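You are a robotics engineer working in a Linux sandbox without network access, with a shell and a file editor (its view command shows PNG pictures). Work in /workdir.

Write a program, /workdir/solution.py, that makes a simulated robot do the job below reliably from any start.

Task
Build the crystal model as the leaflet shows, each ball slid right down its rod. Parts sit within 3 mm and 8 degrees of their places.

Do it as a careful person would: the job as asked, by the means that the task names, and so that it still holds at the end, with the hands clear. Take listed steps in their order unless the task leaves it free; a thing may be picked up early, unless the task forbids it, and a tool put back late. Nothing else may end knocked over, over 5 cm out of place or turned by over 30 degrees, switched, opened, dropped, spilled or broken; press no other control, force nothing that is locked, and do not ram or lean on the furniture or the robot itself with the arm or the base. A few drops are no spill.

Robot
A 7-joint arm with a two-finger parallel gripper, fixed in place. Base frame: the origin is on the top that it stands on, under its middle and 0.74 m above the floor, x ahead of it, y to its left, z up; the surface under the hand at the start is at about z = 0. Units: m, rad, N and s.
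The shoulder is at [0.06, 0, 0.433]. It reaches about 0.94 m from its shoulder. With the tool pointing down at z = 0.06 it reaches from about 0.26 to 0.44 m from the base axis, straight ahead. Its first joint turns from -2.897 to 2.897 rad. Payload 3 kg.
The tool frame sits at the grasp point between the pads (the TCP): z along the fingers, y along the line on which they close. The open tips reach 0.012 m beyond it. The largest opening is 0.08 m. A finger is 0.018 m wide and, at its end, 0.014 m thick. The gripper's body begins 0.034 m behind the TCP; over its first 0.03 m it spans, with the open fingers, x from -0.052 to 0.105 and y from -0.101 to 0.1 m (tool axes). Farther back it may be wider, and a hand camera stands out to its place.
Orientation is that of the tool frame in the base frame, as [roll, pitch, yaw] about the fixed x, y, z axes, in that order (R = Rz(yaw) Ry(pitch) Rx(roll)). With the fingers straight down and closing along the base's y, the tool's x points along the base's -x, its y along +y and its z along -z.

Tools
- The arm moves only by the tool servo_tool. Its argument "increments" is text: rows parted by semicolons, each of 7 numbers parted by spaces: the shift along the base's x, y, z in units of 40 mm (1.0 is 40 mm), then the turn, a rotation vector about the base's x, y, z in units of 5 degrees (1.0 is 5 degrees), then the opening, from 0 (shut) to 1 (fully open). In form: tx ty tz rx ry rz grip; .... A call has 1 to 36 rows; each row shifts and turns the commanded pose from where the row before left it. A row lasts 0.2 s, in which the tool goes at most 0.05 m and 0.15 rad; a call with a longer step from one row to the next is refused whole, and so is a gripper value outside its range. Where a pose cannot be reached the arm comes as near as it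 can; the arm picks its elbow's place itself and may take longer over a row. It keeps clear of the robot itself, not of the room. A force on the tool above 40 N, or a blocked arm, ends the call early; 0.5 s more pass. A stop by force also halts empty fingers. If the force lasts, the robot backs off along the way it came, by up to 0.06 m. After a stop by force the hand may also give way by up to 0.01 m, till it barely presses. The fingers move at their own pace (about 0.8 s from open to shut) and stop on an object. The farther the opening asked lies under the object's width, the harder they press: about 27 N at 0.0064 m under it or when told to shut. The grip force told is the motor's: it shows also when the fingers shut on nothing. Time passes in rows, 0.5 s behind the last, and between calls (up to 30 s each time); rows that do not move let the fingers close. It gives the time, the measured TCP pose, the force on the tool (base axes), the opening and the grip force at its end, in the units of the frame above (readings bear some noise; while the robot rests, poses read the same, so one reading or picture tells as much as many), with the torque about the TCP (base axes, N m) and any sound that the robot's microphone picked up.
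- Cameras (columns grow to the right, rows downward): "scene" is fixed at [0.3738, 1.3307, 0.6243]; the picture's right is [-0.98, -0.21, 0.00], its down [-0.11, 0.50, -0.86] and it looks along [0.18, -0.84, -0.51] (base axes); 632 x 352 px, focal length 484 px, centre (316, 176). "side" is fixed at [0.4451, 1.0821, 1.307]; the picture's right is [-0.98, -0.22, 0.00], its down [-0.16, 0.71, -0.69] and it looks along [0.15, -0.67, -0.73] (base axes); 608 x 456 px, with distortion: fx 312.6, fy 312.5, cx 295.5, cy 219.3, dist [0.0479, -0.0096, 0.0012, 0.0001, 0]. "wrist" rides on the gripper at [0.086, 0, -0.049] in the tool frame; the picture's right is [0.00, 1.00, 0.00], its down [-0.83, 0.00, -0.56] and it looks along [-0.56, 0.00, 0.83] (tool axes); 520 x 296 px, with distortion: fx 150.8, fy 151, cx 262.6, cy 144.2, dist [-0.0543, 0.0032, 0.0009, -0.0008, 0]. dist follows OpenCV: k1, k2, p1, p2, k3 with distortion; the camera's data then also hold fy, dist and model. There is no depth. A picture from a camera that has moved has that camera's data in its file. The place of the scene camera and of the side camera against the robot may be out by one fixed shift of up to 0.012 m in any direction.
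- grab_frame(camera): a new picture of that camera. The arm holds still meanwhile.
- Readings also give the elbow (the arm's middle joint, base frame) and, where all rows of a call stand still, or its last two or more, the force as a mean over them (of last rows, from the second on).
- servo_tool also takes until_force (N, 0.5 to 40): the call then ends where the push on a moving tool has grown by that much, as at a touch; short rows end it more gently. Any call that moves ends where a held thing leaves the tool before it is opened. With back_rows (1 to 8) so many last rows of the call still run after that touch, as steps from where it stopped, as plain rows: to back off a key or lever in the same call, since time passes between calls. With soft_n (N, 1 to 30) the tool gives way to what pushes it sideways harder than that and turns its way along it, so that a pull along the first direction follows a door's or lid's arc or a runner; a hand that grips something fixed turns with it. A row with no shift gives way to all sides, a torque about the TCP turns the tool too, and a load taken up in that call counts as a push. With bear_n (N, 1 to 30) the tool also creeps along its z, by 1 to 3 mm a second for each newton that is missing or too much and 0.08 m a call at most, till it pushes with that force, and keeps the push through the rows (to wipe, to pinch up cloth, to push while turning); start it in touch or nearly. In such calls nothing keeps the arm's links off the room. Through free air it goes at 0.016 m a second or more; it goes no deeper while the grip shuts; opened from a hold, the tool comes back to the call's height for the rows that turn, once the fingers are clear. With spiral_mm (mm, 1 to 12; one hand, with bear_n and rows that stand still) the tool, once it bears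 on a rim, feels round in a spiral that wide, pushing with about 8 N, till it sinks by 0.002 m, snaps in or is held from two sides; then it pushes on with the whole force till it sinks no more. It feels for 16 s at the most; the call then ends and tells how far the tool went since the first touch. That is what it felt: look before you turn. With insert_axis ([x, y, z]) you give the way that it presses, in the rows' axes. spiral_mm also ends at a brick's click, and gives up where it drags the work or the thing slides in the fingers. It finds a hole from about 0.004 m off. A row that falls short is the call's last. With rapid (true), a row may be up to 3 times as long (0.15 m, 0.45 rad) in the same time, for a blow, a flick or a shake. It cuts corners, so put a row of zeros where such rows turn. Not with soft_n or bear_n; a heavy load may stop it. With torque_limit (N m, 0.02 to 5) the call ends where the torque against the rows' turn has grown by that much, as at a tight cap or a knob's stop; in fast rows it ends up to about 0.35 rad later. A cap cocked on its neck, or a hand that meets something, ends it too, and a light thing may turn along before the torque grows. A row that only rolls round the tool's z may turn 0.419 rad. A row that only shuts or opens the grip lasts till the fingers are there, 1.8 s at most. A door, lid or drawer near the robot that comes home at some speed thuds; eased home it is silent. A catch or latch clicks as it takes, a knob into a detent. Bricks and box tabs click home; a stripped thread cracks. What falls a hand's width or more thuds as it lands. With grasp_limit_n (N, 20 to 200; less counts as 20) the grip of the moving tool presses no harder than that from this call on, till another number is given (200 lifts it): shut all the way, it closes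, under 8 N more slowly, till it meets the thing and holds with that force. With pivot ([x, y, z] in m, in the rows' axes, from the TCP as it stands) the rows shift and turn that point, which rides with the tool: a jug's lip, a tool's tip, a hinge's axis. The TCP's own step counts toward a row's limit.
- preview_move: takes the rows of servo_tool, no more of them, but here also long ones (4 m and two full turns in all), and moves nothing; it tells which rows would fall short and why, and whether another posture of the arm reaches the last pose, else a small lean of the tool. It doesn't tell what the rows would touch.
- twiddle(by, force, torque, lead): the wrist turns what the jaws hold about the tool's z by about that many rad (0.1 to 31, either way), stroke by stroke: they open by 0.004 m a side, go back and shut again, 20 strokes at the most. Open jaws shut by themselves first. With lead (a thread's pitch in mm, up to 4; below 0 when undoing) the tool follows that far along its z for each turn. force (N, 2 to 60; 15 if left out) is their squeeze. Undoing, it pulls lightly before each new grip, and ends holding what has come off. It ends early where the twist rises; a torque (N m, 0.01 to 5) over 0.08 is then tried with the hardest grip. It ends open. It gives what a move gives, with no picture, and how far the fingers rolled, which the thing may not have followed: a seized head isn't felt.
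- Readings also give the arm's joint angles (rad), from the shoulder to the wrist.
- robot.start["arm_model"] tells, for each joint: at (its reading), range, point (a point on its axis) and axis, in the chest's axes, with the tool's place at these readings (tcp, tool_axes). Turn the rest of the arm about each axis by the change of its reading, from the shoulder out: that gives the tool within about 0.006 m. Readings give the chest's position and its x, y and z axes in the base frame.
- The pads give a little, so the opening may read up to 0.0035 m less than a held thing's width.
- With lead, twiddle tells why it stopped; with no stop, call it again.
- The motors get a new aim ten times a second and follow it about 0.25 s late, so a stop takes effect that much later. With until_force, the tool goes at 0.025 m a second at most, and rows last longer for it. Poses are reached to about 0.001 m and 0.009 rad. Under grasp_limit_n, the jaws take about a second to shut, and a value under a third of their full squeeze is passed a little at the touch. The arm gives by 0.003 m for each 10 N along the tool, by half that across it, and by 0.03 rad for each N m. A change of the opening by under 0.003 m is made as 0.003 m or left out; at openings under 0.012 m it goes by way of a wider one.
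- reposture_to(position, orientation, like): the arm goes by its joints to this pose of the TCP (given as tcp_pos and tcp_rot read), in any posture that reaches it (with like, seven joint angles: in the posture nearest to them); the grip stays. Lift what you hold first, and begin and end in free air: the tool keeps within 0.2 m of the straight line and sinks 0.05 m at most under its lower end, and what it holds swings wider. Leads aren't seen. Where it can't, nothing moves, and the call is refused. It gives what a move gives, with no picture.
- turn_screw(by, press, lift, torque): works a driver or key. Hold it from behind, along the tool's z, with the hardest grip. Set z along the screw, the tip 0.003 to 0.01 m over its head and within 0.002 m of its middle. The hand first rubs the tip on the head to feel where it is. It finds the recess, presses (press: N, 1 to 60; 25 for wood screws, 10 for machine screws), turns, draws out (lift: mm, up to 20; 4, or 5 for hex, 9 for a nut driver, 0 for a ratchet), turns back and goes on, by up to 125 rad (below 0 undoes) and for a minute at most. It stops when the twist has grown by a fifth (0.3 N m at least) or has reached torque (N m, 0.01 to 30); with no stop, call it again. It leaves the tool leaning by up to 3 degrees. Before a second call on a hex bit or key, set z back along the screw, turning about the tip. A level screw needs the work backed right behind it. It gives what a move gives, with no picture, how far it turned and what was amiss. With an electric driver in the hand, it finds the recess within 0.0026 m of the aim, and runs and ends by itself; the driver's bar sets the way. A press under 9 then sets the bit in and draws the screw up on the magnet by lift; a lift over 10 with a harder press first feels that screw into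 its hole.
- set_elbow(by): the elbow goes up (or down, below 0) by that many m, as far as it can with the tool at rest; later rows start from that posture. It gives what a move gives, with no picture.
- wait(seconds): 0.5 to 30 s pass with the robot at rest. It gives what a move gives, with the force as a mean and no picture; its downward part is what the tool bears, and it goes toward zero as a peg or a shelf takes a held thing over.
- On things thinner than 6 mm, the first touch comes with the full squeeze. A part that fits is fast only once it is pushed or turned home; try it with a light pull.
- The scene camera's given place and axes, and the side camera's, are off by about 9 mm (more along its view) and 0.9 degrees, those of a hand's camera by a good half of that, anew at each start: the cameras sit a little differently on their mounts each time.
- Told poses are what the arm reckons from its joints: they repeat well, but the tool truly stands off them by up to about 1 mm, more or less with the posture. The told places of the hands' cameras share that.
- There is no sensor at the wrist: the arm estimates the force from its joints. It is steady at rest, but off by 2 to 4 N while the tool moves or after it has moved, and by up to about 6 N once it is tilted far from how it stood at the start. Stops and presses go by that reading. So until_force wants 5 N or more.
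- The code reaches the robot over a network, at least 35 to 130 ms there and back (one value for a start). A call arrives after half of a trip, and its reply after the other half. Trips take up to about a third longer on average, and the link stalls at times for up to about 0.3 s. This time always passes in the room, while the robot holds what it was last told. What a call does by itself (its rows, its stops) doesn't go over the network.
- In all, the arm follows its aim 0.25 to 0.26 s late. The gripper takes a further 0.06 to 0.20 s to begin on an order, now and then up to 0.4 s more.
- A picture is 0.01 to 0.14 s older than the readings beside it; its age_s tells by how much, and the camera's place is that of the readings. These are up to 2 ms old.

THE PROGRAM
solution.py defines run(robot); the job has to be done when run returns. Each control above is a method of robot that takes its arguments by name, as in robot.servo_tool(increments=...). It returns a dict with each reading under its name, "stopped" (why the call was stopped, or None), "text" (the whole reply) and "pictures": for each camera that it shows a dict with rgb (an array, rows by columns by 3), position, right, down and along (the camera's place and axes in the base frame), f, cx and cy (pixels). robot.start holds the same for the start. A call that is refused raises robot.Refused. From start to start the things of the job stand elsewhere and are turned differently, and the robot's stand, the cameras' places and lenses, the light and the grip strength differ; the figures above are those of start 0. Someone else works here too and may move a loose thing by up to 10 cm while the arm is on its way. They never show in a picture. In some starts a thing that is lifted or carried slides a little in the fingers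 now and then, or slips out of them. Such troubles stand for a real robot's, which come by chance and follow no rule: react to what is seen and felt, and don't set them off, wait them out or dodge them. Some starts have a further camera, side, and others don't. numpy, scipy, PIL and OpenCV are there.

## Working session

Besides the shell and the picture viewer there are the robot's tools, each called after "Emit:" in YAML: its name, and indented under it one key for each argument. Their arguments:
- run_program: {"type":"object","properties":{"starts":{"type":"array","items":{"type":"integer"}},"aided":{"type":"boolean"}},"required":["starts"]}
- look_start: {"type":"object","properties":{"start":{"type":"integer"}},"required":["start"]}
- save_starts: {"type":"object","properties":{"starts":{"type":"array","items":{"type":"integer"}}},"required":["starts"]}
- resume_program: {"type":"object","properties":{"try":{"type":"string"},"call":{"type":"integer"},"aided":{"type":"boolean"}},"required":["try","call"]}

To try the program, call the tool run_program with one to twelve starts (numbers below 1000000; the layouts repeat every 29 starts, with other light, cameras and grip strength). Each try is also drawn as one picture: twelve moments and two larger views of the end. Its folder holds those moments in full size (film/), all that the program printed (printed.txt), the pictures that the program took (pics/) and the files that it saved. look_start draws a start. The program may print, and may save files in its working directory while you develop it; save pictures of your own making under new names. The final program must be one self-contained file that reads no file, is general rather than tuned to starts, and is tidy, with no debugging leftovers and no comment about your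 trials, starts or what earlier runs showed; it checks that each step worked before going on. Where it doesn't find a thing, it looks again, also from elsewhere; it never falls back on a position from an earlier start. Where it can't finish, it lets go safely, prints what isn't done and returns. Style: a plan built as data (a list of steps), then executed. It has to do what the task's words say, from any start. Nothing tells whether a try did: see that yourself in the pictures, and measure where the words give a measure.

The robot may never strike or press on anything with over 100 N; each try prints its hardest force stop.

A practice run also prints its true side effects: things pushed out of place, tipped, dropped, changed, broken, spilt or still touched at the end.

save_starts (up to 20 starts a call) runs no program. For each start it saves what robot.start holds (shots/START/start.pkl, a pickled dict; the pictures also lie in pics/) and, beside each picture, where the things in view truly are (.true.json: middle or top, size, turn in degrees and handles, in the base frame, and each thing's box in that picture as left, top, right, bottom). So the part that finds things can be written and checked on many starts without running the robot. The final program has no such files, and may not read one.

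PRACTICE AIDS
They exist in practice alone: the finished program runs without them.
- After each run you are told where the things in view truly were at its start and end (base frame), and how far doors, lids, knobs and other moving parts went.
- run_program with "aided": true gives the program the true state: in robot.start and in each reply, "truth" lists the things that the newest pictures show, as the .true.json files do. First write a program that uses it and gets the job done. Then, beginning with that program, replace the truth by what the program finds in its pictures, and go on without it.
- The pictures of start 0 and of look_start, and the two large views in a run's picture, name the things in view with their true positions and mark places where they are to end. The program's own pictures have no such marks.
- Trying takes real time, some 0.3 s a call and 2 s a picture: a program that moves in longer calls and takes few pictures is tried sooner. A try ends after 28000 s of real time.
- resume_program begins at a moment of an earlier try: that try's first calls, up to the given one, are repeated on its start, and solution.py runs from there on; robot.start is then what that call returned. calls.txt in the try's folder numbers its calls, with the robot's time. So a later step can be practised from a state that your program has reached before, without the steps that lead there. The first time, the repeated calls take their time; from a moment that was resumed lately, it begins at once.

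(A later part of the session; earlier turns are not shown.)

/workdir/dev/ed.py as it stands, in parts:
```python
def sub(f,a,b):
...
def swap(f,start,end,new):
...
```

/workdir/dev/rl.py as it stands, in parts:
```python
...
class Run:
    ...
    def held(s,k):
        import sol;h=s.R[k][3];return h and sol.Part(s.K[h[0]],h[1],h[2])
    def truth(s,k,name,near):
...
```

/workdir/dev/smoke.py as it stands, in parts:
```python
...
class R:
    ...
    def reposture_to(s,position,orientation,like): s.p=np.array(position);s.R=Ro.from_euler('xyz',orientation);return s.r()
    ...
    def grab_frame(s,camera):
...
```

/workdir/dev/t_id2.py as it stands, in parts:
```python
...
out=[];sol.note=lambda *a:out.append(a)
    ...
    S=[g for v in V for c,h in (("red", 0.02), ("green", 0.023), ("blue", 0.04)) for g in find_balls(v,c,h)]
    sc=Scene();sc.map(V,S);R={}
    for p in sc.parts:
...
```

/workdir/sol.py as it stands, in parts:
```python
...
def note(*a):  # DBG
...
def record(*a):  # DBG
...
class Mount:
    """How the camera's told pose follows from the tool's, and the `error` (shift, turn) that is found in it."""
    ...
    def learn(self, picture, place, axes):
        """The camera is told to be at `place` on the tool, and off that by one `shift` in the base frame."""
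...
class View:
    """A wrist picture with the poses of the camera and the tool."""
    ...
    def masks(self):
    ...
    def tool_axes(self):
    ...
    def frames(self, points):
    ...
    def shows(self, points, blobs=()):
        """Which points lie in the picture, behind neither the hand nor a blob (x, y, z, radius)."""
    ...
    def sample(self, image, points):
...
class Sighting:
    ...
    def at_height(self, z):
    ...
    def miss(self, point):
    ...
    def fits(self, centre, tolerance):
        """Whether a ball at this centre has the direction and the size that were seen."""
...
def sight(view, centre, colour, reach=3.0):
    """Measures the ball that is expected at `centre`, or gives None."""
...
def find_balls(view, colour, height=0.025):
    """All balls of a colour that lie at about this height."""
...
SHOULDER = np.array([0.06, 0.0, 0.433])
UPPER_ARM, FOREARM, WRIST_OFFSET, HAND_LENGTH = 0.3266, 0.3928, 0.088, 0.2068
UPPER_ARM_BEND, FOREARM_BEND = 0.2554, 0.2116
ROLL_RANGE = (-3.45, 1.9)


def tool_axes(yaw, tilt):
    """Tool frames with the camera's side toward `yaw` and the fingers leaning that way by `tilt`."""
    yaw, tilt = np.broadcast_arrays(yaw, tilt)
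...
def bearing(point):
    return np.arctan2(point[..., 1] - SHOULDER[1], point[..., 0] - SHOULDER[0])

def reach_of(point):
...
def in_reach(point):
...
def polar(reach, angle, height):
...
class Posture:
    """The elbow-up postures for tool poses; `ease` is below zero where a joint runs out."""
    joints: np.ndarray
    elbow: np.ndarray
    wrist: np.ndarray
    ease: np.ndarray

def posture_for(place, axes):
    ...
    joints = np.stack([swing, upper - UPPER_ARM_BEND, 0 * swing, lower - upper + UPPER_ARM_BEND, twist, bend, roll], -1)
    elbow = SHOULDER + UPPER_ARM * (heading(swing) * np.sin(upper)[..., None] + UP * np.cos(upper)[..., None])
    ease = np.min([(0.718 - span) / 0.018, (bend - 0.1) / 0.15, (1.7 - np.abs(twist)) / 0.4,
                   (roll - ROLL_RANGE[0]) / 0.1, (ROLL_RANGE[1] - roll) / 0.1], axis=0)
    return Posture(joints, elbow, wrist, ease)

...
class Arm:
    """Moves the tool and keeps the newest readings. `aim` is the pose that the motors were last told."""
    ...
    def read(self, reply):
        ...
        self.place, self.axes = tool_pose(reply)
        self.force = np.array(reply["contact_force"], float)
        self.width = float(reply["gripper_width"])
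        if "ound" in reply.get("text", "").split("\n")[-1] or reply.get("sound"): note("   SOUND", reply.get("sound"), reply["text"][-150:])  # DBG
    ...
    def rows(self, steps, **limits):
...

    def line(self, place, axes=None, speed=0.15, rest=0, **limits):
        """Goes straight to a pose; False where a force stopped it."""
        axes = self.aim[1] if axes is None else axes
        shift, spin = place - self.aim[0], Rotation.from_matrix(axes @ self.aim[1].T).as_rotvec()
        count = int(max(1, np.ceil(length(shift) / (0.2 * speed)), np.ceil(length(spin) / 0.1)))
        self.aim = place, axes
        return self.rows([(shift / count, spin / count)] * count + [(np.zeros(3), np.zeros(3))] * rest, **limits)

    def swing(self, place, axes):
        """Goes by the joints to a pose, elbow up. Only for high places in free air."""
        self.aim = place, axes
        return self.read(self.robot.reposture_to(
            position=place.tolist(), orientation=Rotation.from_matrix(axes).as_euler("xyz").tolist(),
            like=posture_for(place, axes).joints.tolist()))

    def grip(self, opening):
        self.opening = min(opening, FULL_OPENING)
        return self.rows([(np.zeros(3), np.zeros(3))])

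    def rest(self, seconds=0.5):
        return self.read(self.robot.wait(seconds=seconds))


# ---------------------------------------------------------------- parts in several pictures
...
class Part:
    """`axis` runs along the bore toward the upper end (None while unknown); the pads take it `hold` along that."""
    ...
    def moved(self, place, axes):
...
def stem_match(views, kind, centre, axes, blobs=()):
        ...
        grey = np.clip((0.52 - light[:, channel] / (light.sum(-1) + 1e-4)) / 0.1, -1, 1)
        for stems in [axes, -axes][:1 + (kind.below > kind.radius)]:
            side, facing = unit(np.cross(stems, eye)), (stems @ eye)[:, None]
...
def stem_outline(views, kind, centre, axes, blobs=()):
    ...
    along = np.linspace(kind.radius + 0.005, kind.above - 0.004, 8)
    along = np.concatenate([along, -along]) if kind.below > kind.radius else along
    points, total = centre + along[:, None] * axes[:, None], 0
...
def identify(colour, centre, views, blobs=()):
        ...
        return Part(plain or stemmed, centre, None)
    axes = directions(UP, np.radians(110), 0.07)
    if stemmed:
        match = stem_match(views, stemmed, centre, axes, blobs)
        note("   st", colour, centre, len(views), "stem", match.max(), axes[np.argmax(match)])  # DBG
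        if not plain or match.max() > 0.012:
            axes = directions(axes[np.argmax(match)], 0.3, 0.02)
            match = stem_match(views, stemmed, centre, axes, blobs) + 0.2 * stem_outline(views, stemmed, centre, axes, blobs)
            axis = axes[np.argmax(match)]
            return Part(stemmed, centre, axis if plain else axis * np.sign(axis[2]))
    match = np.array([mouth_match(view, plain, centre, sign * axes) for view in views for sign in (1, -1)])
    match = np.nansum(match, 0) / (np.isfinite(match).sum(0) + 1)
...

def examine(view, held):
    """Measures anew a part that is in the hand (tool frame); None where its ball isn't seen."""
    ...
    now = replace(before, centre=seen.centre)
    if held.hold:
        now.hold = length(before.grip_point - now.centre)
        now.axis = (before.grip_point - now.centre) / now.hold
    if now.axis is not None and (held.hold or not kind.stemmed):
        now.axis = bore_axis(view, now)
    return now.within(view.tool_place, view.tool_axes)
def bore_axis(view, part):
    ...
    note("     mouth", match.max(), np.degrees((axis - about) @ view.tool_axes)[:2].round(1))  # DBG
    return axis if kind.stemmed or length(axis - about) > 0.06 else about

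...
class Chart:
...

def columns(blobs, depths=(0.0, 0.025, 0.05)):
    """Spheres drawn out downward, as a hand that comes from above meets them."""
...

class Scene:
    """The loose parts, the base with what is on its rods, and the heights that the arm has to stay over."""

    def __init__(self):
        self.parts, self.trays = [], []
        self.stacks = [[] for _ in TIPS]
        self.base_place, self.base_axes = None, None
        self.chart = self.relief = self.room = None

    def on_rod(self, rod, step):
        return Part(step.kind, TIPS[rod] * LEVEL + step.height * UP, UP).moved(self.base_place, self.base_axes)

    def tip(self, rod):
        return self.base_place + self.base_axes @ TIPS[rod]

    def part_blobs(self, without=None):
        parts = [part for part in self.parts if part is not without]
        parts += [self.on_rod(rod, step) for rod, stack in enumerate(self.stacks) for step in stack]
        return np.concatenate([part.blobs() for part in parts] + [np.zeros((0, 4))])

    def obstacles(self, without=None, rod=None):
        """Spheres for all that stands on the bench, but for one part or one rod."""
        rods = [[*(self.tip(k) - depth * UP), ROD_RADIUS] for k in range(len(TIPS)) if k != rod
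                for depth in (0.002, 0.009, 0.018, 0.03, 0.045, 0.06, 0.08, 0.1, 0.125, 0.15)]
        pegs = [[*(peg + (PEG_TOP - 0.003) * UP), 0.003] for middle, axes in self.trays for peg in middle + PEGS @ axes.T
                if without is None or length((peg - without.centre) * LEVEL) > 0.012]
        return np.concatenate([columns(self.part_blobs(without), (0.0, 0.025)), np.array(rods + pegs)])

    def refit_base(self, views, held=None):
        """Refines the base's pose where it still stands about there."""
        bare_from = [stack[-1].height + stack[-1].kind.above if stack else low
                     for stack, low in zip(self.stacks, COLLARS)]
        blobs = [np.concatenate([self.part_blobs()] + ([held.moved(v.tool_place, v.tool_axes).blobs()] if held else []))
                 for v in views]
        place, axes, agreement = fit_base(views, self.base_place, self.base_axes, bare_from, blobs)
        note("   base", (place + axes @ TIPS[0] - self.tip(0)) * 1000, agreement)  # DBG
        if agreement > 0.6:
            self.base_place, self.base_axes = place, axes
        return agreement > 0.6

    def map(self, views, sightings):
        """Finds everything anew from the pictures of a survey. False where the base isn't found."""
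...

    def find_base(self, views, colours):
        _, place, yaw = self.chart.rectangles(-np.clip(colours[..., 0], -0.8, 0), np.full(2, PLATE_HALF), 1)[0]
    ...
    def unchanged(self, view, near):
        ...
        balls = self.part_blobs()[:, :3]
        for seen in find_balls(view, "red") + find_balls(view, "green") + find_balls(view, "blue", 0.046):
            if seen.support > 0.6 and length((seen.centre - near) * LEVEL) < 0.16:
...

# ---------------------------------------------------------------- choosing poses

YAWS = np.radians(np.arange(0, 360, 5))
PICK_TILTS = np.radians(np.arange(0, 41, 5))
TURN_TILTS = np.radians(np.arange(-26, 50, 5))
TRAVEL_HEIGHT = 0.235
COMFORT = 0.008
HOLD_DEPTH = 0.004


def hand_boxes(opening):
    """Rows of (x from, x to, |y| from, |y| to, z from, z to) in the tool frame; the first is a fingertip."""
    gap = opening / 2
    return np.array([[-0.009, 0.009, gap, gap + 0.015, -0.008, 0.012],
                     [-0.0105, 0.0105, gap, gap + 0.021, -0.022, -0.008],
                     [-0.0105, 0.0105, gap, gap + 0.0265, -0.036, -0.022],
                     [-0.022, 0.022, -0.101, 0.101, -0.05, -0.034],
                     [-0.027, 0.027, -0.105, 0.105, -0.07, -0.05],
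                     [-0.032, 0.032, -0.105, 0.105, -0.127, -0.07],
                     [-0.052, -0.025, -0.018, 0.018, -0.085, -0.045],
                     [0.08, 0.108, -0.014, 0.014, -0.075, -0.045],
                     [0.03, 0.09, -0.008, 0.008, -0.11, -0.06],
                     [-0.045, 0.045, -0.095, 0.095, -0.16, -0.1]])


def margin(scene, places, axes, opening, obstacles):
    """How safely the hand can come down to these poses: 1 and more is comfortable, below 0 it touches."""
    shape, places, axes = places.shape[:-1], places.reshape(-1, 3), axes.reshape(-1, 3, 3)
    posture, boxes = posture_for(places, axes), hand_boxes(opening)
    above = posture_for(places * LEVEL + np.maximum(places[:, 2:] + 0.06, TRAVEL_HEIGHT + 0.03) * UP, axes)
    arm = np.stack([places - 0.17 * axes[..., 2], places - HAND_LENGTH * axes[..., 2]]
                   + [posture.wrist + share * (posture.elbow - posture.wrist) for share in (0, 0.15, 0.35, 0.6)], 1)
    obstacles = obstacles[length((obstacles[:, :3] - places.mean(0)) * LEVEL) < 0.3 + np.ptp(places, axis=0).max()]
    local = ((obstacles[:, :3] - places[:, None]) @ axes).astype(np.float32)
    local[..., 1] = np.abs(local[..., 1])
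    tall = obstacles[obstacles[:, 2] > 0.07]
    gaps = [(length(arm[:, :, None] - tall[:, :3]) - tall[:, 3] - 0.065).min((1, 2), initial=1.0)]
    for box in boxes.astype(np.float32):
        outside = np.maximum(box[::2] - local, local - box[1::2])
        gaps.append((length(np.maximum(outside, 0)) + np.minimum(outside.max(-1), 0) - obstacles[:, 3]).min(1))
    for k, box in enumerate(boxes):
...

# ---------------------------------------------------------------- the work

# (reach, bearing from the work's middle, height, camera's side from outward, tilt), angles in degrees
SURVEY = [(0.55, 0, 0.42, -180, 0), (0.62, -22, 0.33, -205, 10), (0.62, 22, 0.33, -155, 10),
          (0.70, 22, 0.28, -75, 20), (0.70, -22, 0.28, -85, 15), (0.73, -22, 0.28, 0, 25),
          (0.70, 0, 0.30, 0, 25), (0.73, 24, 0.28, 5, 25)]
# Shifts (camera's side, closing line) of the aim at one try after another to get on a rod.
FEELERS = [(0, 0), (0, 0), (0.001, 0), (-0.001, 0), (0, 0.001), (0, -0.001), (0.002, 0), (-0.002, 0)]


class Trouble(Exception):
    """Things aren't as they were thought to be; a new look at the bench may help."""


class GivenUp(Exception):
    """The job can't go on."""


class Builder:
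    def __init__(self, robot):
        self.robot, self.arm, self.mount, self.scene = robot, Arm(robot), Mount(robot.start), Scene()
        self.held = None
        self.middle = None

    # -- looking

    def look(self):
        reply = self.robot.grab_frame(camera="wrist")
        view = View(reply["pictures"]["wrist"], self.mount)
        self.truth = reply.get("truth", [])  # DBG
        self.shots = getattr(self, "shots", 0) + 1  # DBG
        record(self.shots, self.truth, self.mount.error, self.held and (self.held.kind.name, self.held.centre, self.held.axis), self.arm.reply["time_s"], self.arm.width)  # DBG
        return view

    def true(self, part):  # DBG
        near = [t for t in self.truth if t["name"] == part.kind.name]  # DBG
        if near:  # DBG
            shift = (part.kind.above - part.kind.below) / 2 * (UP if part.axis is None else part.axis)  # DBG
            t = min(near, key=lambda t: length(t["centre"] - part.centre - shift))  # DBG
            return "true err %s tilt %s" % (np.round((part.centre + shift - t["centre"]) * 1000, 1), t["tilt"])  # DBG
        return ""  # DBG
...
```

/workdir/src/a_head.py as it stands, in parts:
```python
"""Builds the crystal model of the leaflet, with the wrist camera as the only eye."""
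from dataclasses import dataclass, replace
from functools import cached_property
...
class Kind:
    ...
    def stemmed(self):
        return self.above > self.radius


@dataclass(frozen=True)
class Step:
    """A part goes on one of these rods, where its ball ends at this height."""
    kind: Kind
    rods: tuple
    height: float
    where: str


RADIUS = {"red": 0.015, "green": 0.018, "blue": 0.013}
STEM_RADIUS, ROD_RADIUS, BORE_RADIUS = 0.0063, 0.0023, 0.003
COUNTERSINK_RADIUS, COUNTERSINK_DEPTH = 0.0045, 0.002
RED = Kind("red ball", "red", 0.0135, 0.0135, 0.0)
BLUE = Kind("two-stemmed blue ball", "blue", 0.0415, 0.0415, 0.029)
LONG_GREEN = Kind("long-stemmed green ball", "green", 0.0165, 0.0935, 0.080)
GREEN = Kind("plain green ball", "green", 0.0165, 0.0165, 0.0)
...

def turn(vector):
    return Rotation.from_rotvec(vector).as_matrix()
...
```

View /tmp/a.png

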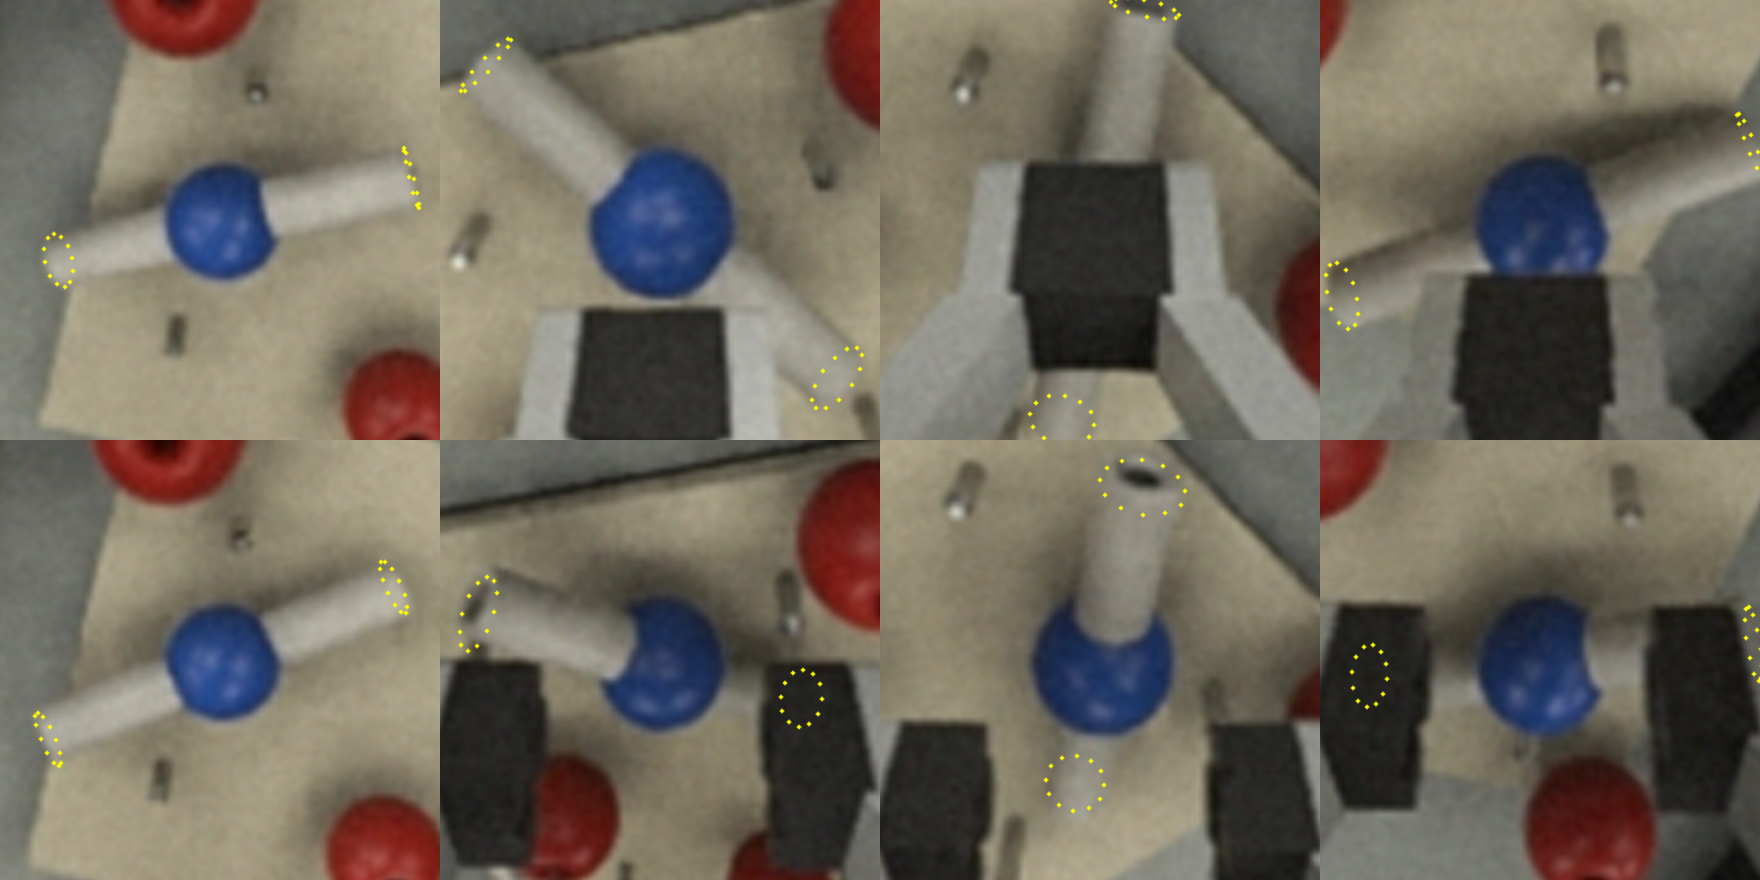

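```bash
cd /workdir && python - <<'E'
import sys;sys.path.insert(0,'dev')
from ed import *
sub('a_head.py','''        return self.above > self.radius
''','''        return self.above > self.radius

    @property
    def reversible(self):
        return self.above == self.below

    def depth(self, rise):
        """How far the part reaches under its ball's centre, when its axis has this upward share."""
        ends = np.maximum(self.below * rise, -self.above * rise) + STEM_RADIUS * np.sqrt(1.000001 - rise ** 2)
        return np.maximum(ends, self.radius * (np.abs(rise) < 0.9))
''')
sub('a_head.py','0.0415, 0.0415, 0.029)','0.0415, 0.0415, 0.025)')
sub('a_head.py','0.0165, 0.0935, 0.080)','0.0165, 0.0935, 0.075)')
sub('a_head.py','''def turn(vector):''','''def azimuth(v):
    return np.arctan2(v[..., 1], v[..., 0])


def turn(vector):''')
sub('c_kin.py','return np.arctan2(point[..., 1] - SHOULDER[1], point[..., 0] - SHOULDER[0])','return azimuth(point - SHOULDER)')
sub('c_kin.py','''ROLL_RANGE = (-3.45, 1.9)
''','''ROLL_RANGE = (-3.45, 1.9)
# Spheres that make up the forearm: (to the left of the wrist, back from it, radius)
FOREARM_BLOBS = np.array([[0, 0, 0.06], [0.082, 0, 0.058], [0.075, 0.07, 0.055],
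                          [0.02, 0.08, 0.055], [0.06, 0.15, 0.055], [0, 0.22, 0.065]])
''')
sub('c_kin.py','''    """The elbow-up postures for tool poses; `ease` is below zero where a joint runs out."""
    joints: np.ndarray
    elbow: np.ndarray
    wrist: np.ndarray
''','''    """Elbow-up postures, with the centres of FOREARM_BLOBS; `ease` is below zero where a joint runs out."""
    joints: np.ndarray
    forearm: np.ndarray
''')
sub('c_kin.py','''    elbow = SHOULDER + UPPER_ARM * (heading(swing) * np.sin(upper)[..., None] + UP * np.cos(upper)[..., None])
''','''    forearm = wrist[..., None, :] + FOREARM_BLOBS[:, :2] @ np.stack([hinge, -along], -2)
''')
sub('c_kin.py','Posture(joints, elbow, wrist, ease)','Posture(joints, forearm, ease)')
swap('d_arm.py','    def line(','    def grip(','''    def line(self, place, axes=None, speed=0.15, rest=0, **limits):
        """Goes straight to a pose; False where it was stopped."""
        start, axes = self.aim[0], self.aim[1] if axes is None else axes
        shift, spin = place - start, Rotation.from_matrix(axes @ self.aim[1].T).as_rotvec()
        count = int(max(1, np.ceil(length(shift) / (0.2 * speed)), np.ceil(length(spin) / 0.1)))
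        self.aim = place, axes
        arrived = self.rows([(shift / count, spin / count)] * count + [(np.zeros(3), np.zeros(3))] * rest, **limits)
        if not arrived and "on the row's line" in self.reply["stopped"]:
            self.aim = start + unit(shift) * dot(self.place - start, unit(shift)), axes
        return arrived

    def swing(self, place, axes):
        """Goes by the joints to a pose, elbow up. Only for high places in free air."""
        try:
            reply = self.robot.reposture_to(position=place.tolist(), like=posture_for(place, axes).joints.tolist(),
                                            orientation=Rotation.from_matrix(axes).as_euler("xyz").tolist())
        except self.robot.Refused:
            note("   REFUSED", place)  # DBG
            return False
        self.aim = place, axes
        return self.read(reply)

''')
sub('d_arm.py','''        self.force = np.array(reply["contact_force"], float)
''','''        self.force = np.array(reply["contact_force"], float)  # DBG
''')
sub('e_parts.py','for stems in [axes, -axes][:1 + (kind.below > kind.radius)]:','for stems in (axes, -axes) if kind.reversible else (axes,):')
sub('e_parts.py','if kind.below > kind.radius else along','if kind.reversible else along')
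sub('e_parts.py','''    if held.hold:
        now.hold = length(before.grip_point - now.centre)
        now.axis = (before.grip_point - now.centre) / now.hold
''','''    if held.hold:
        now.hold = length(before.grip_point - now.centre)
        if length(np.cross(now.centre - before.centre, before.axis)) > 0.0018:
            now.axis = unit(before.grip_point - now.centre)
''')
sub('e_parts.py','return axis if kind.stemmed or length(axis - about) > 0.06 else about','return axis if length(axis - about) > (0.035 if kind.stemmed else 0.07) else about')

swap('g_scene.py','def columns(','    def refit_base(','''class Scene:
    """The loose parts, the base with what is on its rods, and the heights that the arm has to stay over."""

    def __init__(self):
        self.parts, self.trays = [], []
        self.stacks = [[] for _ in TIPS]
        self.base_place, self.base_axes = None, None
        self.chart = self.relief = self.room = None
        self.blocked_poses = []

    @property
    def steps_done(self):
        return sum(map(len, self.stacks))

    def free_rods(self, step):
        return tuple(rod for rod in step.rods if step not in self.stacks[rod])

    def on_rod(self, rod, step):
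        return Part(step.kind, TIPS[rod] * LEVEL + step.height * UP, UP).moved(self.base_place, self.base_axes)

    def tip(self, rod):
        return self.base_place + self.base_axes @ TIPS[rod]

    def others(self, part):
        """The loose parts but for this one."""
        return [other for other in self.parts if part is None or length(other.centre - part.centre) > 0.012]

    def missing(self, colour, held):
        """How many of the balls of a colour that are still needed aren't known."""
        known = self.parts + ([held] if held else [])
        needed = sum(step.kind.colour == colour for step in PLAN[self.steps_done:])
        return needed - sum(part.kind.colour == colour for part in known)

    def part_blobs(self, without=None):
        mounted = [self.on_rod(rod, step) for rod, stack in enumerate(self.stacks) for step in stack]
        return np.concatenate([part.blobs() for part in self.others(without) + mounted] + [np.zeros((0, 4))])

    def obstacles(self, without=None, rod=None):
        """Spheres for all that stands on the bench, but for one part or one rod; parts are drawn out downward."""
        rods = [[*(self.tip(k) - depth * UP), ROD_RADIUS] for k in range(len(TIPS)) if k != rod
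                for depth in (0.002, 0.009, 0.018, 0.03, 0.045, 0.06, 0.08, 0.1, 0.125, 0.15)]
        pegs = [[*(peg + (PEG_TOP - 0.003) * UP), 0.003] for middle, axes in self.trays for peg in middle + PEGS @ axes.T
                if without is None or length((peg - without.centre) * LEVEL) > 0.012]
        parts = self.part_blobs(without)
        return np.concatenate([parts, parts - [0, 0, 0.025, 0], np.array(rods + pegs)])

''')
swap('g_scene.py','    def map(self','    def find_base(','''    def map(self, views, sightings, step):
        """Finds everything anew, and sees whether the step's part is on a rod. False where the base isn't found."""
        balls = locate_balls(views, sightings)
        centres = [centre for _, centre in balls]
        if self.chart is None:
            self.chart = Chart(np.median(centres, 0))
        colours, seen = self.chart.colours(views, 0.01)
        if not self.find_base(views, colours):
            return False
        found = self.chart.rectangles(np.clip(colours[..., 1] - colours[..., 2], 0, 0.2), TRAY_HALF, 2)
        self.trays = [self.tray(middle, yaw, centres) for score, middle, yaw in found if score > 0.04]
        self.map_bench(colours, seen, centres)
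        for rod in self.free_rods(step):
            centre, support = locate_ball(views, step.kind.colour, self.on_rod(rod, step).centre)
            if support > 1.6 and length(centre - self.on_rod(rod, step).centre) < 0.003:
                self.stacks[rod].append(step)
                break
        self.parts, others = [], []
        for colour, centre in balls:
            taken = np.concatenate([self.part_blobs()[:, :3]] + [[other] for _, other in others])
            if self.chart.at(self.relief, centre) < 0.03 and length(taken - centre).min(initial=1) > 0.016:
                stemmed = standing_stem(colour, centre, views)
                if stemmed:
                    self.parts.append(stemmed)
                else:
                    others.append((colour, centre))
        blobs = self.part_blobs()
        self.parts += [identify(colour, centre, views, blobs) for colour, centre in others]
        return True

    def clues(self, views, colour):
        """A few places where several views show this colour and no known part explains it; the likeliest first."""
        ground = self.chart.points[(self.relief < 0.1) & in_reach(self.chart.points)]
        points = np.concatenate([ground + height * UP for height in (0.016, 0.032, 0.048)])
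        hits = np.array([view.sample(view.masks[colour], points) * view.frames(points) for view in views])
        points, hits, blobs = points[hits.sum(0) > 1.2], hits[:, hits.sum(0) > 1.2], self.part_blobs()
        seen = np.array([view.shows(points, blobs) for view in views])
        unexplained = (length(points[:, None] - blobs[:, :3]) > blobs[:, 3] + 0.01).all(1)
        score, found = unexplained * (hits * seen).sum(0) / (seen.sum(0) + 1), []
        while len(found) < 3 and score.max(initial=0) > 0.35:
            near = length(points - points[np.argmax(score)]) < 0.035
            found.append(np.average(points[near], 0, score[near] ** 4))
            note("   clue", colour, found[-1], score.max())  # DBG
            score[near] = 0
        return found

''')
open('src/h_plan.py','w').write('''

# ---------------------------------------------------------------- choosing poses

YAWS = np.radians(np.arange(0, 360, 5))
PICK_TILTS = np.radians(np.arange(0, 41, 5))
TURN_TILTS = np.radians(np.arange(-26, 50, 5))
TRAVEL_HEIGHT = 0.235
COMFORT = 0.008


@dataclass
class Move:
    """The tool axes to take a part; if it goes on the bench, the spot and the tool axes there. See margin for `room`."""
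    room: float
    part: Part = None
    axes: np.ndarray = None
    spot: np.ndarray = None
    turned: np.ndarray = None


def best_move(moves):
    return max(moves, key=lambda move: move.room, default=Move(-np.inf))


def hand_boxes(opening):
    """Rows of (x from, x to, |y| from, |y| to, z from, z to) in the tool frame; the first is a fingertip."""
    gap = opening / 2
    return np.array([[-0.009, 0.009, gap, gap + 0.015, -0.008, 0.012],
                     [-0.0105, 0.0105, gap, gap + 0.021, -0.022, -0.008],
                     [-0.0105, 0.0105, gap, gap + 0.0265, -0.036, -0.022],
                     [-0.022, 0.022, -0.101, 0.101, -0.05, -0.034],
                     [-0.027, 0.027, -0.105, 0.105, -0.07, -0.05],
                     [-0.032, 0.032, -0.105, 0.105, -0.127, -0.07],
                     [-0.052, -0.025, -0.018, 0.018, -0.085, -0.045],
                     [0.08, 0.108, -0.014, 0.014, -0.075, -0.045],
                     [0.03, 0.09, -0.008, 0.008, -0.11, -0.06],
                     [-0.045, 0.045, -0.095, 0.095, -0.16, -0.1]])


def soften(gap):
    """The relief is a cautious guess, so a shortfall under it counts for less than a sure touch."""
    return np.where(gap < -0.003, -0.003 + 0.05 * (gap + 0.003), gap)


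def hand_gaps(scene, places, axes, opening, obstacles):
    """The least distance of the hand from the obstacles and the relief, for each pose."""
    obstacles = obstacles[length((obstacles[:, :3] - places.mean(0)) * LEVEL) < 0.25 + np.ptp(places, axis=0).max()]
    local = ((obstacles[:, :3] - places[:, None]) @ axes).astype(np.float32)
    local[..., 1] = np.abs(local[..., 1])
    gaps = []
    for k, box in enumerate(hand_boxes(opening).astype(np.float32)):
        outside = np.maximum(box[::2] - local, local - box[1::2])
        gap = length(np.maximum(outside, 0)) + np.minimum(outside.max(-1), 0) - obstacles[:, 3]
        edge = np.linspace(*box[2:4], int((box[3] - box[2]) / 0.03) + 2)
        corners = np.array([[x, sign * y, box[5]] for x in box[:2] for y in edge for sign in (1, -1)])
        points = places[:, None] + corners @ axes.transpose(0, 2, 1)
        over = (points[..., 2] - scene.chart.at(scene.relief, points)).min(1)
        gaps += [gap.min(1, initial=1.0), soften(over * (2.5 if k == 0 else 1))]
    return np.min(gaps, 0)


def arm_gaps(scene, places, axes, forearm, obstacles):
    """The same for the wrist and the forearm."""
    centres = np.concatenate([places[:, None] - np.array([[0.17], [HAND_LENGTH]]) * axes[:, None, :, 2], forearm], 1)
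    radii, tall = np.r_[0.065, 0.065, FOREARM_BLOBS[:, 2]], obstacles[obstacles[:, 2] > 0.07]
    gaps = length(centres[:, :, None] - tall[:, :3]) - tall[:, 3] - radii[:, None]
    points = centres[:, :, None] + radii[:, None, None] * np.vstack([unit(circle(UP, 8) - UP), -UP])
    return np.minimum(gaps.min((1, 2)), soften((points[..., 2] - scene.chart.at(scene.relief, points)).min((1, 2))))


def margin(scene, places, axes, opening, obstacles):
    """How safely the hand can come down to these poses: 1 and more is comfortable, below 0 it touches."""
    shape = places.shape[:-1]
    places, axes = places.reshape(-1, 3), np.broadcast_to(axes, shape + (3, 3)).reshape(-1, 3, 3)
    posture = posture_for(places, axes)
    above = posture_for(places * LEVEL + np.maximum(places[:, 2:] + 0.06, TRAVEL_HEIGHT + 0.03) * UP, axes)
    gaps = np.minimum(hand_gaps(scene, places, axes, opening, obstacles),
                      arm_gaps(scene, places, axes, posture.forearm, obstacles))
    ease = np.minimum(posture.ease, above.ease)
    room = np.minimum(gaps / COMFORT, np.where(ease > 0, ease, 4 * ease - 1))
    for place, blocked in scene.blocked_poses:
        alike = (length((places - place) * LEVEL) < 0.02) & ((axes * blocked).sum((1, 2)) > 1 + 2 * np.cos(0.3))
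        room = np.where(alike, np.minimum(room, 0.3) - 0.3, room)
    return room.reshape(shape)


def tool_place(part, axes):
    """Where the TCP has to be to take the part with these tool axes."""
    if not part.hold:
        return part.centre - (0.004 if part.kind.radius < 0.017 else 0.002) * axes[..., 2]
    place = part.grip_point - 0.003 * axes[..., 2]
    fingertip = place[..., 2] + 0.012 * axes[..., 2, 2] - 0.009 * np.abs(axes[..., 2, 0])
    floor = part.centre[2] - part.kind.depth(part.axis[2])
    return place + np.maximum(floor + 0.003 - fingertip, 0)[..., None] * UP


def in_hand(part, axes):
    return part.within(tool_place(part, axes), axes)


def opening_for(part):
    return part.width + (0.014 if part.hold else 0.009)


def insertion(kind):
    """How far a part goes on its rod before the fingers let go."""
    return 0.026 if kind.stemmed else 0.0125


def pick_margins(scene, part, axes):
    own_stems = part.blobs()[1:] if not part.hold else np.zeros((0, 4))
    return margin(scene, tool_place(part, axes), axes, opening_for(part), np.vstack([scene.obstacles(part), own_stems]))


def thread_margins(scene, part, rod, held_mouth, axes):
    """Margins at the end of threading, for a part whose lower mouth is at `held_mouth` in the tool frame."""
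    places = scene.tip(rod) - insertion(part.kind) * UP - (axes @ held_mouth[..., None])[..., 0]
    return margin(scene, places, axes, opening_for(part), scene.obstacles(rod=rod))


def choose_pick(scene, parts, rods):
    """The move for one of these upright parts that leaves most room at the pick and at one of the rods."""
    parts, axes = [replace(part, hold=part.kind.hold) for part in parts], tool_axes(YAWS[:, None], PICK_TILTS)
    mouths = (parts[0].mouth - tool_place(parts[0], axes))[..., None, :] @ axes
    at_rod = np.max([thread_margins(scene, parts[0], rod, mouths[..., 0, :], axes) for rod in rods], (0, 1))
    options = []
    for part in parts:
        room = np.minimum(pick_margins(scene, part, axes), at_rod)
        score = np.minimum(room, 1) + 0.1 * np.minimum(room, 3) - 0.3 * np.abs(PICK_TILTS - np.radians(15))
        best = np.unravel_index(np.argmax(score), score.shape)
        # Far parts go first where they can: the centre rod takes them with the hand at any tilt.
        far = 4 * (reach_of(part.centre) - 0.7) * (rods == CENTRE and room[best] > 0.35)
        options.append((score[best] + far, Move(room[best], part, axes[best])))
    return max(options, key=lambda option: option[0])[1]


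def upright_axes(held, yaws):
    """Tool axes, turned about the vertical by `yaws`, with which the held part stands upright."""
    level = tool_axes(0.0, 0.0)
    return turn(yaws[:, None] * UP) @ turn_onto(level @ held.axis, UP) @ level


def choose_rod(scene, held, rods):
    """The rod and tool axes with most room and a good view of the base: (margin, rod, axes)."""
    axes, options = upright_axes(held, YAWS), []
    for rod in rods:
        room = thread_margins(scene, held, rod, held.mouth, axes)
        inward = unit((scene.tip(0) - scene.tip(rod)) * LEVEL)
        score = np.minimum(room, 1) + 0.1 * np.minimum(room, 2) + 0.08 * axes[..., 0] @ inward
        options.append((score.max(), room[np.argmax(score)], rod, axes[np.argmax(score)]))
    return max(options, key=lambda option: option[0])[1:]


def free_spots(scene, part):
    """Places on the bare bench, well within reach and away from everything but this part."""
    points, room = scene.chart.points[::8, ::8].reshape(-1, 3), scene.room[::8, ::8].ravel()
    others = length((points[:, None] - scene.part_blobs(part)[:, :3]) * LEVEL).min(1, initial=1.0)
    score = np.minimum(np.minimum(room, others - 0.025), 0.07) - np.maximum(np.abs(reach_of(points) - 0.64) - 0.09, 0)
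    score -= 0.02 * length(points - part.centre)
    best = np.argsort(-score)[:20]
    return points[best[score[best] > score.max() - 0.02]]


def resting_place(held, spot, axes):
    """Where the TCP is when the held part touches the bench with its middle over the spot."""
    kind, axis = held.kind, heading(0.0) if held.axis is None else axes @ held.axis
    middle = axes @ held.centre + (kind.above - kind.below) / 2 * axis * LEVEL
    return spot - middle + (kind.depth(axis[..., 2]) + 0.0005)[..., None] * UP


def choose_spot(scene, part, held, spots, turned, onward=np.inf):
    """Of these spots and tool axes, those with most room to set a part down: (margin, spot, axes)."""
    places = resting_place(held, spots[:, None], turned)
    room = np.minimum(margin(scene, places, turned, opening_for(held), scene.obstacles(part)), onward)
    spot, k = np.unravel_index(np.argmax(room), room.shape)
    return room[spot, k], spots[spot], turned[k]


def grips_along(part):
    """Ways to take a lying part with the closing line square to its bore: (part with the end to go up, yaw)."""
    kind = part.kind
    ends = (part.axis, -part.axis) if kind.reversible else (part.axis,)
    if not kind.stemmed:
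        return [(replace(part, axis=end), azimuth(side)) for end in ends for side in ends]
    holds = np.arange(kind.above - 0.012, 0.6 * kind.above, -0.01)
    return [(replace(part, axis=end, hold=hold), azimuth(-end)) for end in ends for hold in holds]


def choose_turn(scene, part):
    """The best move that takes a lying part and stands it on the bench."""
    spots, moves = free_spots(scene, part), []
    lowest, slack = (np.radians(-58), 0.001) if part.kind.stemmed else (TURN_TILTS[0], np.radians(18))
    for grip, yaw in grips_along(part):
        for axes, room in zip(tool_axes(yaw, TURN_TILTS), pick_margins(scene, grip, tool_axes(yaw, TURN_TILTS))):
            held = in_hand(grip, axes)
            wanted = np.arctan2(held.axis[0], -held.axis[2])
            tilt = np.clip(wanted, lowest, TURN_TILTS[-1])
            if room > max(0, best_move(moves).room) and abs(wanted - tilt) < slack:
                there, spot, turned = choose_spot(scene, part, held, spots, tool_axes(YAWS[::2], tilt))
                moves.append(Move(min(room, there, 0.8) - 0.5 * abs(wanted - tilt), grip, axes, spot, turned))
    return best_move(moves)


def choose_carry(scene, part):
    """The best move that takes a part as it is to a handier spot, and a lying one round to a handier heading."""
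    spots, yaws, onward = free_spots(scene, part), YAWS[::2], np.inf
    grips = [(replace(part, hold=part.kind.hold * part.upright), tool_axes(yaws[:, None], PICK_TILTS))]
    if part.axis is not None and not part.upright:
        lies, onward = azimuth(part.axis) + yaws, []
        for lie in (lies, lies + np.pi) if part.kind.reversible else (lies,):
            places = spots[:, None] + 0.03 * part.kind.stemmed * heading(lie) + 0.02 * UP
            onward.append(margin(scene, places, tool_axes(lie + np.pi, np.radians(45)), 0.04, scene.obstacles(part)))
        onward = np.max(onward, 0)
        grips += [(grip, tool_axes(yaw, PICK_TILTS)) for grip, yaw in grips_along(part) if grip.hold]
    picks = []
    for grip, axes in grips:
        room = np.minimum(pick_margins(scene, grip, axes), 1) - 0.1 * PICK_TILTS - 0.15 * (grip.hold and not part.upright)
        picks += [Move(score, grip, pick) for score, pick in zip(room.ravel(), axes.reshape(-1, 3, 3))]
    moves = []
    for pick in sorted(picks, key=lambda pick: -pick.room)[:12]:
        turned = turn(yaws[:, None] * UP) @ pick.axes
        there, spot, turned = choose_spot(scene, part, in_hand(pick.part, pick.axes), spots, turned, onward)
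        moves.append(replace(pick, room=min(there, pick.room + 0.01 * there), spot=spot, turned=turned))
    return best_move(moves)


def choose_look(scene, point, yaw, eye, nearest):
    """A tool pose for a low and close view of a point from one side, or None. `eye` is the camera's place on the tool."""
    tilts, distances = np.radians([-10, 0, 10, 20])[:, None], nearest + np.array([0, 0.03, 0.06, 0.1, 0.15, 0.2])
    axes = tool_axes(yaw, tilts + 0 * distances)
    places = point - axes @ eye - distances[:, None] * tool_axes(yaw, tilts - np.radians(42))[..., 2]
    usable = margin(scene, places, axes, 0.04, scene.obstacles()) > 1
    best = np.unravel_index(np.argmin(np.where(usable, distances + 0.2 * np.abs(tilts + 0.05), np.inf)), usable.shape)
    return (places[best], axes[best]) if usable[best] else None
''')
open('src/i_job.py','w').write('''

# ---------------------------------------------------------------- the work

# (reach, bearing from the work's middle, height, camera's side from outward, tilt), angles in degrees
SURVEY = [(0.55, 0, 0.42, -180, 0), (0.62, -22, 0.33, -205, 10), (0.62, 22, 0.33, -155, 10),
          (0.70, 22, 0.28, -75, 20), (0.70, -22, 0.28, -85, 15), (0.73, -22, 0.28, 0, 25),
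          (0.70, 0, 0.30, 0, 25), (0.73, 24, 0.28, 5, 25)]
# Shifts (camera's side, closing line) of the aim at one try after another to get on a rod.
FEELERS = [(0, 0), (0, 0), (0.0015, 0), (-0.0015, 0), (0, 0.0015), (0, -0.0015)]
ATTEMPTS = 8


class Trouble(Exception):
    """Things aren't as they were thought to be; a new look at the bench may help."""


class BadGrip(Trouble):
    """The part in the hand has to be set down and taken anew."""


class GivenUp(Exception):
    """The job can't go on."""


class Builder:
    def __init__(self, robot):
        self.robot, self.arm, self.mount, self.scene = robot, Arm(robot), Mount(), Scene()
        self.mount.learn(robot.start["pictures"]["wrist"], self.arm.place, self.arm.axes)
        self.held = self.middle = None
        self.calibrated = self.informed = False

    # -- moving

    def go(self, arrived, what):
        """Raises Trouble unless a move went through with the held part still in the hand."""
        if self.held and not self.holding():
            name, self.held = self.held.kind.name, None
            note("DROP", name, what, self.arm.place, self.arm.reply["time_s"] - self.taken)  # DBG
            raise Trouble(f"the {name} has slipped out")
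        if not arrived:
            raise Trouble(f"{what} was blocked")

    def holding(self):
        return -0.0055 < self.arm.width - self.held.width < 0.003

    def clear_height(self):
        if not self.held:
            return TRAVEL_HEIGHT + 0.015
        return TRAVEL_HEIGHT + length(self.held.centre) + self.held.kind.below

    def rise(self):
        aim = self.arm.aim[0]
        if aim[2] < self.clear_height() - 0.001:
            self.go(self.arm.line(aim * LEVEL + self.clear_height() * UP), "the way up")

    def travel(self, place, axes):
        """Goes over the rods to a place above this one."""
        self.rise()
        self.go(self.arm.swing(place * LEVEL + max(place[2], self.clear_height()) * UP, axes), "the way across")
        self.go(self.arm.rest(), "the way across")

    def descend(self, place, axes=None, gently=False):
        limits = {"speed": 0.025, "until_force": 9} if gently else {"speed": 0.1}
        arrived = self.arm.line(place, axes, rest=3, **limits)
        if not arrived and (not self.held or self.holding()):
            self.scene.blocked_poses.append((place, self.arm.axes))
        self.go(arrived, "the way down")

    # -- looking

    def look(self):
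        reply = self.robot.grab_frame(camera="wrist")
        picture = reply["pictures"]["wrist"]
        self.mount.learn(picture, self.arm.place, self.arm.axes)
        self.truth = reply.get("truth", [])  # DBG
        self.shots = getattr(self, "shots", 0) + 1  # DBG
        record(self.shots, self.truth, self.mount.error, self.held and (self.held.kind.name, self.held.centre, self.held.axis, self.held.hold), self.arm.reply["time_s"], self.arm.width, (self.arm.place, self.arm.axes))  # DBG
        return View(picture, self.mount)

    def true(self, part):  # DBG
        near = [t for t in self.truth if t["name"] == part.kind.name]  # DBG
        if near:  # DBG
            shift = (part.kind.above - part.kind.below) / 2 * (UP if part.axis is None else part.axis)  # DBG
            t = min(near, key=lambda t: length(t["centre"] - part.centre - shift))  # DBG
            return "true err %s tilt %s" % (np.round((part.centre + shift - t["centre"]) * 1000, 1), t["tilt"])  # DBG
        return ""  # DBG

    def find_work(self):
        """The bearing of the work: between the red and the green balls, as seen from about there."""
        angle = bearing(self.arm.place)
        elsewhere = [0.5 * angle, 0.0, -0.7, 0.7]
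        for _ in range(8):
            self.travel(polar(0.5, angle, 0.42), tool_axes(angle + np.pi, 0.0))
            view, groups = self.look(), []
            for colour in ("red", "green"):
                balls = [seen.at_height(0.022) for seen in find_balls(view, colour) if seen.support > 0.5]
                bearings = [bearing(ball) for ball in balls if reach_of(ball) > 0.55]
                groups += [np.median(bearings)] if len(bearings) > 1 else []
            note("work", angle, groups)  # DBG
            if len(groups) == 2 and np.ptp(groups) < 1.0 and abs(np.mean(groups) - angle) < 0.4:
                return np.mean(groups)
            if groups and abs(np.mean(groups) - angle) > 0.1:
                angle += np.clip(np.mean(groups) - angle, -0.6, 0.6)
            elif elsewhere:
                angle = elsewhere.pop(0)
        raise GivenUp("the kit wasn't found")

    def survey(self, step):
        """Looks the bench over and finds everything anew; looks from further places while the step's part is missing."""
        if self.middle is None:
            self.middle = self.find_work()
        views, sightings, colour = [], [], step.kind.colour
        for shift in (0, 0.15, -0.15):
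            for reach, side, height, yaw, tilt in SURVEY:
                angle = self.middle + shift + np.radians(side)
                self.travel(polar(reach, angle, height), tool_axes(angle + np.radians(yaw), np.radians(tilt)))
                views.append(self.look())
                sightings += [seen for each in BALL_HEIGHTS.items() for seen in find_balls(views[-1], *each)]
            self.calibrated = self.calibrated or calibrate(self.mount, sightings)
            self.informed = self.calibrated and self.scene.map(views, sightings, step)
            if self.informed:
                self.middle = bearing(self.scene.base_place)
                self.follow_clues(views)
                note("survey", self.mount.error, self.mount.shift, "".join(p.kind.name[0] + ("" if p.upright else "?") for p in self.scene.parts), len(self.scene.trays), "#", self.shots)  # DBG
                if self.scene.missing(colour, self.held) <= 0 or any(part.kind is step.kind for part in self.scene.parts):
                    return
        if not self.informed:
            raise Trouble("the model's base wasn't found")

    def follow_clues(self, views):
        """Takes a closer look where a missing ball may be."""
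        for colour in RADIUS:
            for clue in self.scene.clues(views, colour) if self.scene.missing(colour, self.held) > 0 else ():
                part = self.inspect(colour, clue, 0.22)
                if part and length(self.scene.part_blobs()[:, :3] - part.centre).min(initial=1) > 0.016:
                    self.scene.parts.append(part)
                if self.scene.missing(colour, self.held) <= 0:
                    break

    def inspect(self, colour, point, nearest=0.14):
        """Looks at a ball that is about here from several sides; gives its part, or None."""
        views = []
        for yaw in np.radians([-240, -180, -120, -60, 0]) + bearing(point):
            pose = choose_look(self.scene, point, yaw, self.mount.place, nearest + 0.1 * bool(self.held))
            if pose:
                self.arm.opening = self.arm.opening if self.held else 0.04
                self.travel(*pose)
                self.descend(*pose)
                views.append(self.look())
        nearby = [seen.centre for view in views for seen in find_balls(view, colour, point[2])]
        for guess in [point] + sorted(nearby, key=lambda centre: length(centre - point))[:2]:
            centre, support = locate_ball(views, colour, guess)
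            if support > 1 and length(centre - point) < 0.04:
                blobs = self.scene.part_blobs(Part(None, point, None))
                part = standing_stem(colour, centre, views) or identify(colour, centre, views, blobs)
                note("  inspect", part.kind.name, part.centre, part.axis, self.true(part), "#", self.shots)  # DBG
                return part
        return None

    def look_round(self, part):
        """Brings what is known of a loose part up to date."""
        found = self.inspect(part.kind.colour, part.centre)
        if found is None or len(self.scene.others(found)) < len(self.scene.others(part)):
            raise Trouble(f"a {part.kind.name} has gone")
        self.scene.parts = self.scene.others(part) + [found]
        return found

    # -- handling

    def take(self, move):
        """Picks a part up; it is measured twice on the way down."""
        part, axes, name = replace(move.part), move.axes, move.part.kind.name
        self.travel(tool_place(part, axes), axes)
        high = self.look()
        if not self.scene.unchanged(high, part.centre):
            raise Trouble("the parts have been moved")
        self.arm.opening = opening_for(part)
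        self.descend(tool_place(part, axes) + 0.035 * UP, gently=move.room < 0.6)
        seen = sight(self.look(), part.centre, part.kind.colour, 4.0)
        if not seen or not seen.fits(part.centre, 0.005):
            raise Trouble(f"the {name} isn't where it was")
        note("  low", (seen.centre - part.centre) * 1000, round(float(seen.support), 2), "#", self.shots)  # DBG
        part.centre = seen.at_height((part.centre[2] + seen.centre[2]) / 2)
        note("   ", self.true(part))  # DBG
        place = tool_place(part, axes)
        self.arm.line(place + 0.026 * UP, speed=0.04)
        if not self.arm.line(place, speed=0.025, rest=2, until_force=8) and length(self.arm.place - place) > 0.004:
            self.scene.blocked_poses.append((place, axes))
            note("    met", (self.arm.place - place) * 1000, self.arm.force)  # DBG
            raise Trouble(f"the fingers met something beside the {name}")
        note("    at", (self.arm.place - place) * 1000, self.arm.reply["stopped"] or "")  # DBG
        self.held = part.within(self.arm.place, self.arm.axes)
        self.arm.grip(0.0)
        if not self.holding():
            self.let_go()
            raise Trouble(f"the {name} wasn't caught")
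        self.taken = self.arm.reply["time_s"]  # DBG
        self.scene.parts = self.scene.others(part)
        self.go(self.arm.line(self.arm.aim[0] + 0.024 * UP, speed=0.04), "the way up")
        note("    got", self.arm.width, self.arm.force)  # DBG

    def check_held(self, view):
        """Measures the part in the hand anew; gives how far its ball has shifted."""
        before, now = self.held, examine(view, self.held)
        if now is None:
            raise BadGrip(f"the {before.kind.name} isn't seen in the hand")
        self.held = now
        note("   held", now.centre * 1000, "moved", (now.centre - before.centre) * 1000, "lean", np.degrees((view.tool_axes @ now.axis)[:2] @ unit(view.tool_axes[:2, :2].T).T).round(1) if now.axis is not None else None, self.true(now.moved(view.tool_place, view.tool_axes)), "#", self.shots)  # DBG
        return length(now.centre - before.centre)

    def let_go(self):
        self.arm.grip(opening_for(self.held) + 0.001)
        self.held = None

    def put_down(self, spot, axes):
        """Sets the held part on the bench, and gives it as it is thought to lie."""
        self.travel(resting_place(self.held, spot, axes), axes)
        self.held = examine(self.look(), self.held) or self.held
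        if self.held.hold and (axes @ self.held.axis)[2] > 0.95:
            axes = turn_onto(axes @ self.held.axis, UP) @ axes
        place = resting_place(self.held, spot, axes)
        self.descend(place + 0.12 * UP, axes)
        self.descend(place + 0.025 * UP, gently=True)
        self.held = examine(self.look(), self.held) or self.held
        self.go(self.arm.line(resting_place(self.held, spot, axes), speed=0.02, rest=1, until_force=6) or True, "")
        part = replace(self.held.moved(self.arm.place, self.arm.axes), hold=0.0)
        note("   put", part.centre, part.axis, self.true(part), self.arm.force, "#", self.shots)  # DBG
        self.let_go()
        self.arm.rest(1.0)
        self.go(self.arm.line(self.arm.aim[0] + 0.03 * UP, speed=0.04), "the way up")
        self.scene.parts.append(part)
        return part

    def lay_aside(self):
        """Sets the held part down on the nearest free spot, the way up that it is."""
        part = self.held.moved(self.arm.place, self.arm.axes)
        turned = turn(YAWS[::2, None] * UP) @ self.arm.axes
        self.put_down(*choose_spot(self.scene, part, self.held, free_spots(self.scene, part), turned)[1:])

    def shift(self, move):
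        """Takes a part, sets it down elsewhere and sees how it lies there."""
        if move.room < -0.4:
            raise Trouble("the hand has no room to take the part")
        note("shift", move.part.kind.name, move.part.centre, move.part.axis, move.part.hold, move.room, move.spot, np.degrees(np.arcsin([move.axes[2, 0], move.turned[2, 0]])))  # DBG
        self.take(move)
        return self.look_round(self.put_down(move.spot, move.turned))

    def find_lying(self, kind):
        """A part of this kind among the balls of its colour, each looked at closely."""
        candidates = [part for part in self.scene.parts if part.kind.colour == kind.colour]
        for candidate in sorted(candidates, key=lambda part: (part.upright, part.kind is not kind)):
            part = self.look_round(candidate)
            if part.kind is kind:
                return part
        raise Trouble(f"no {kind.name} is in sight")

    def fetch(self, kind, rods):
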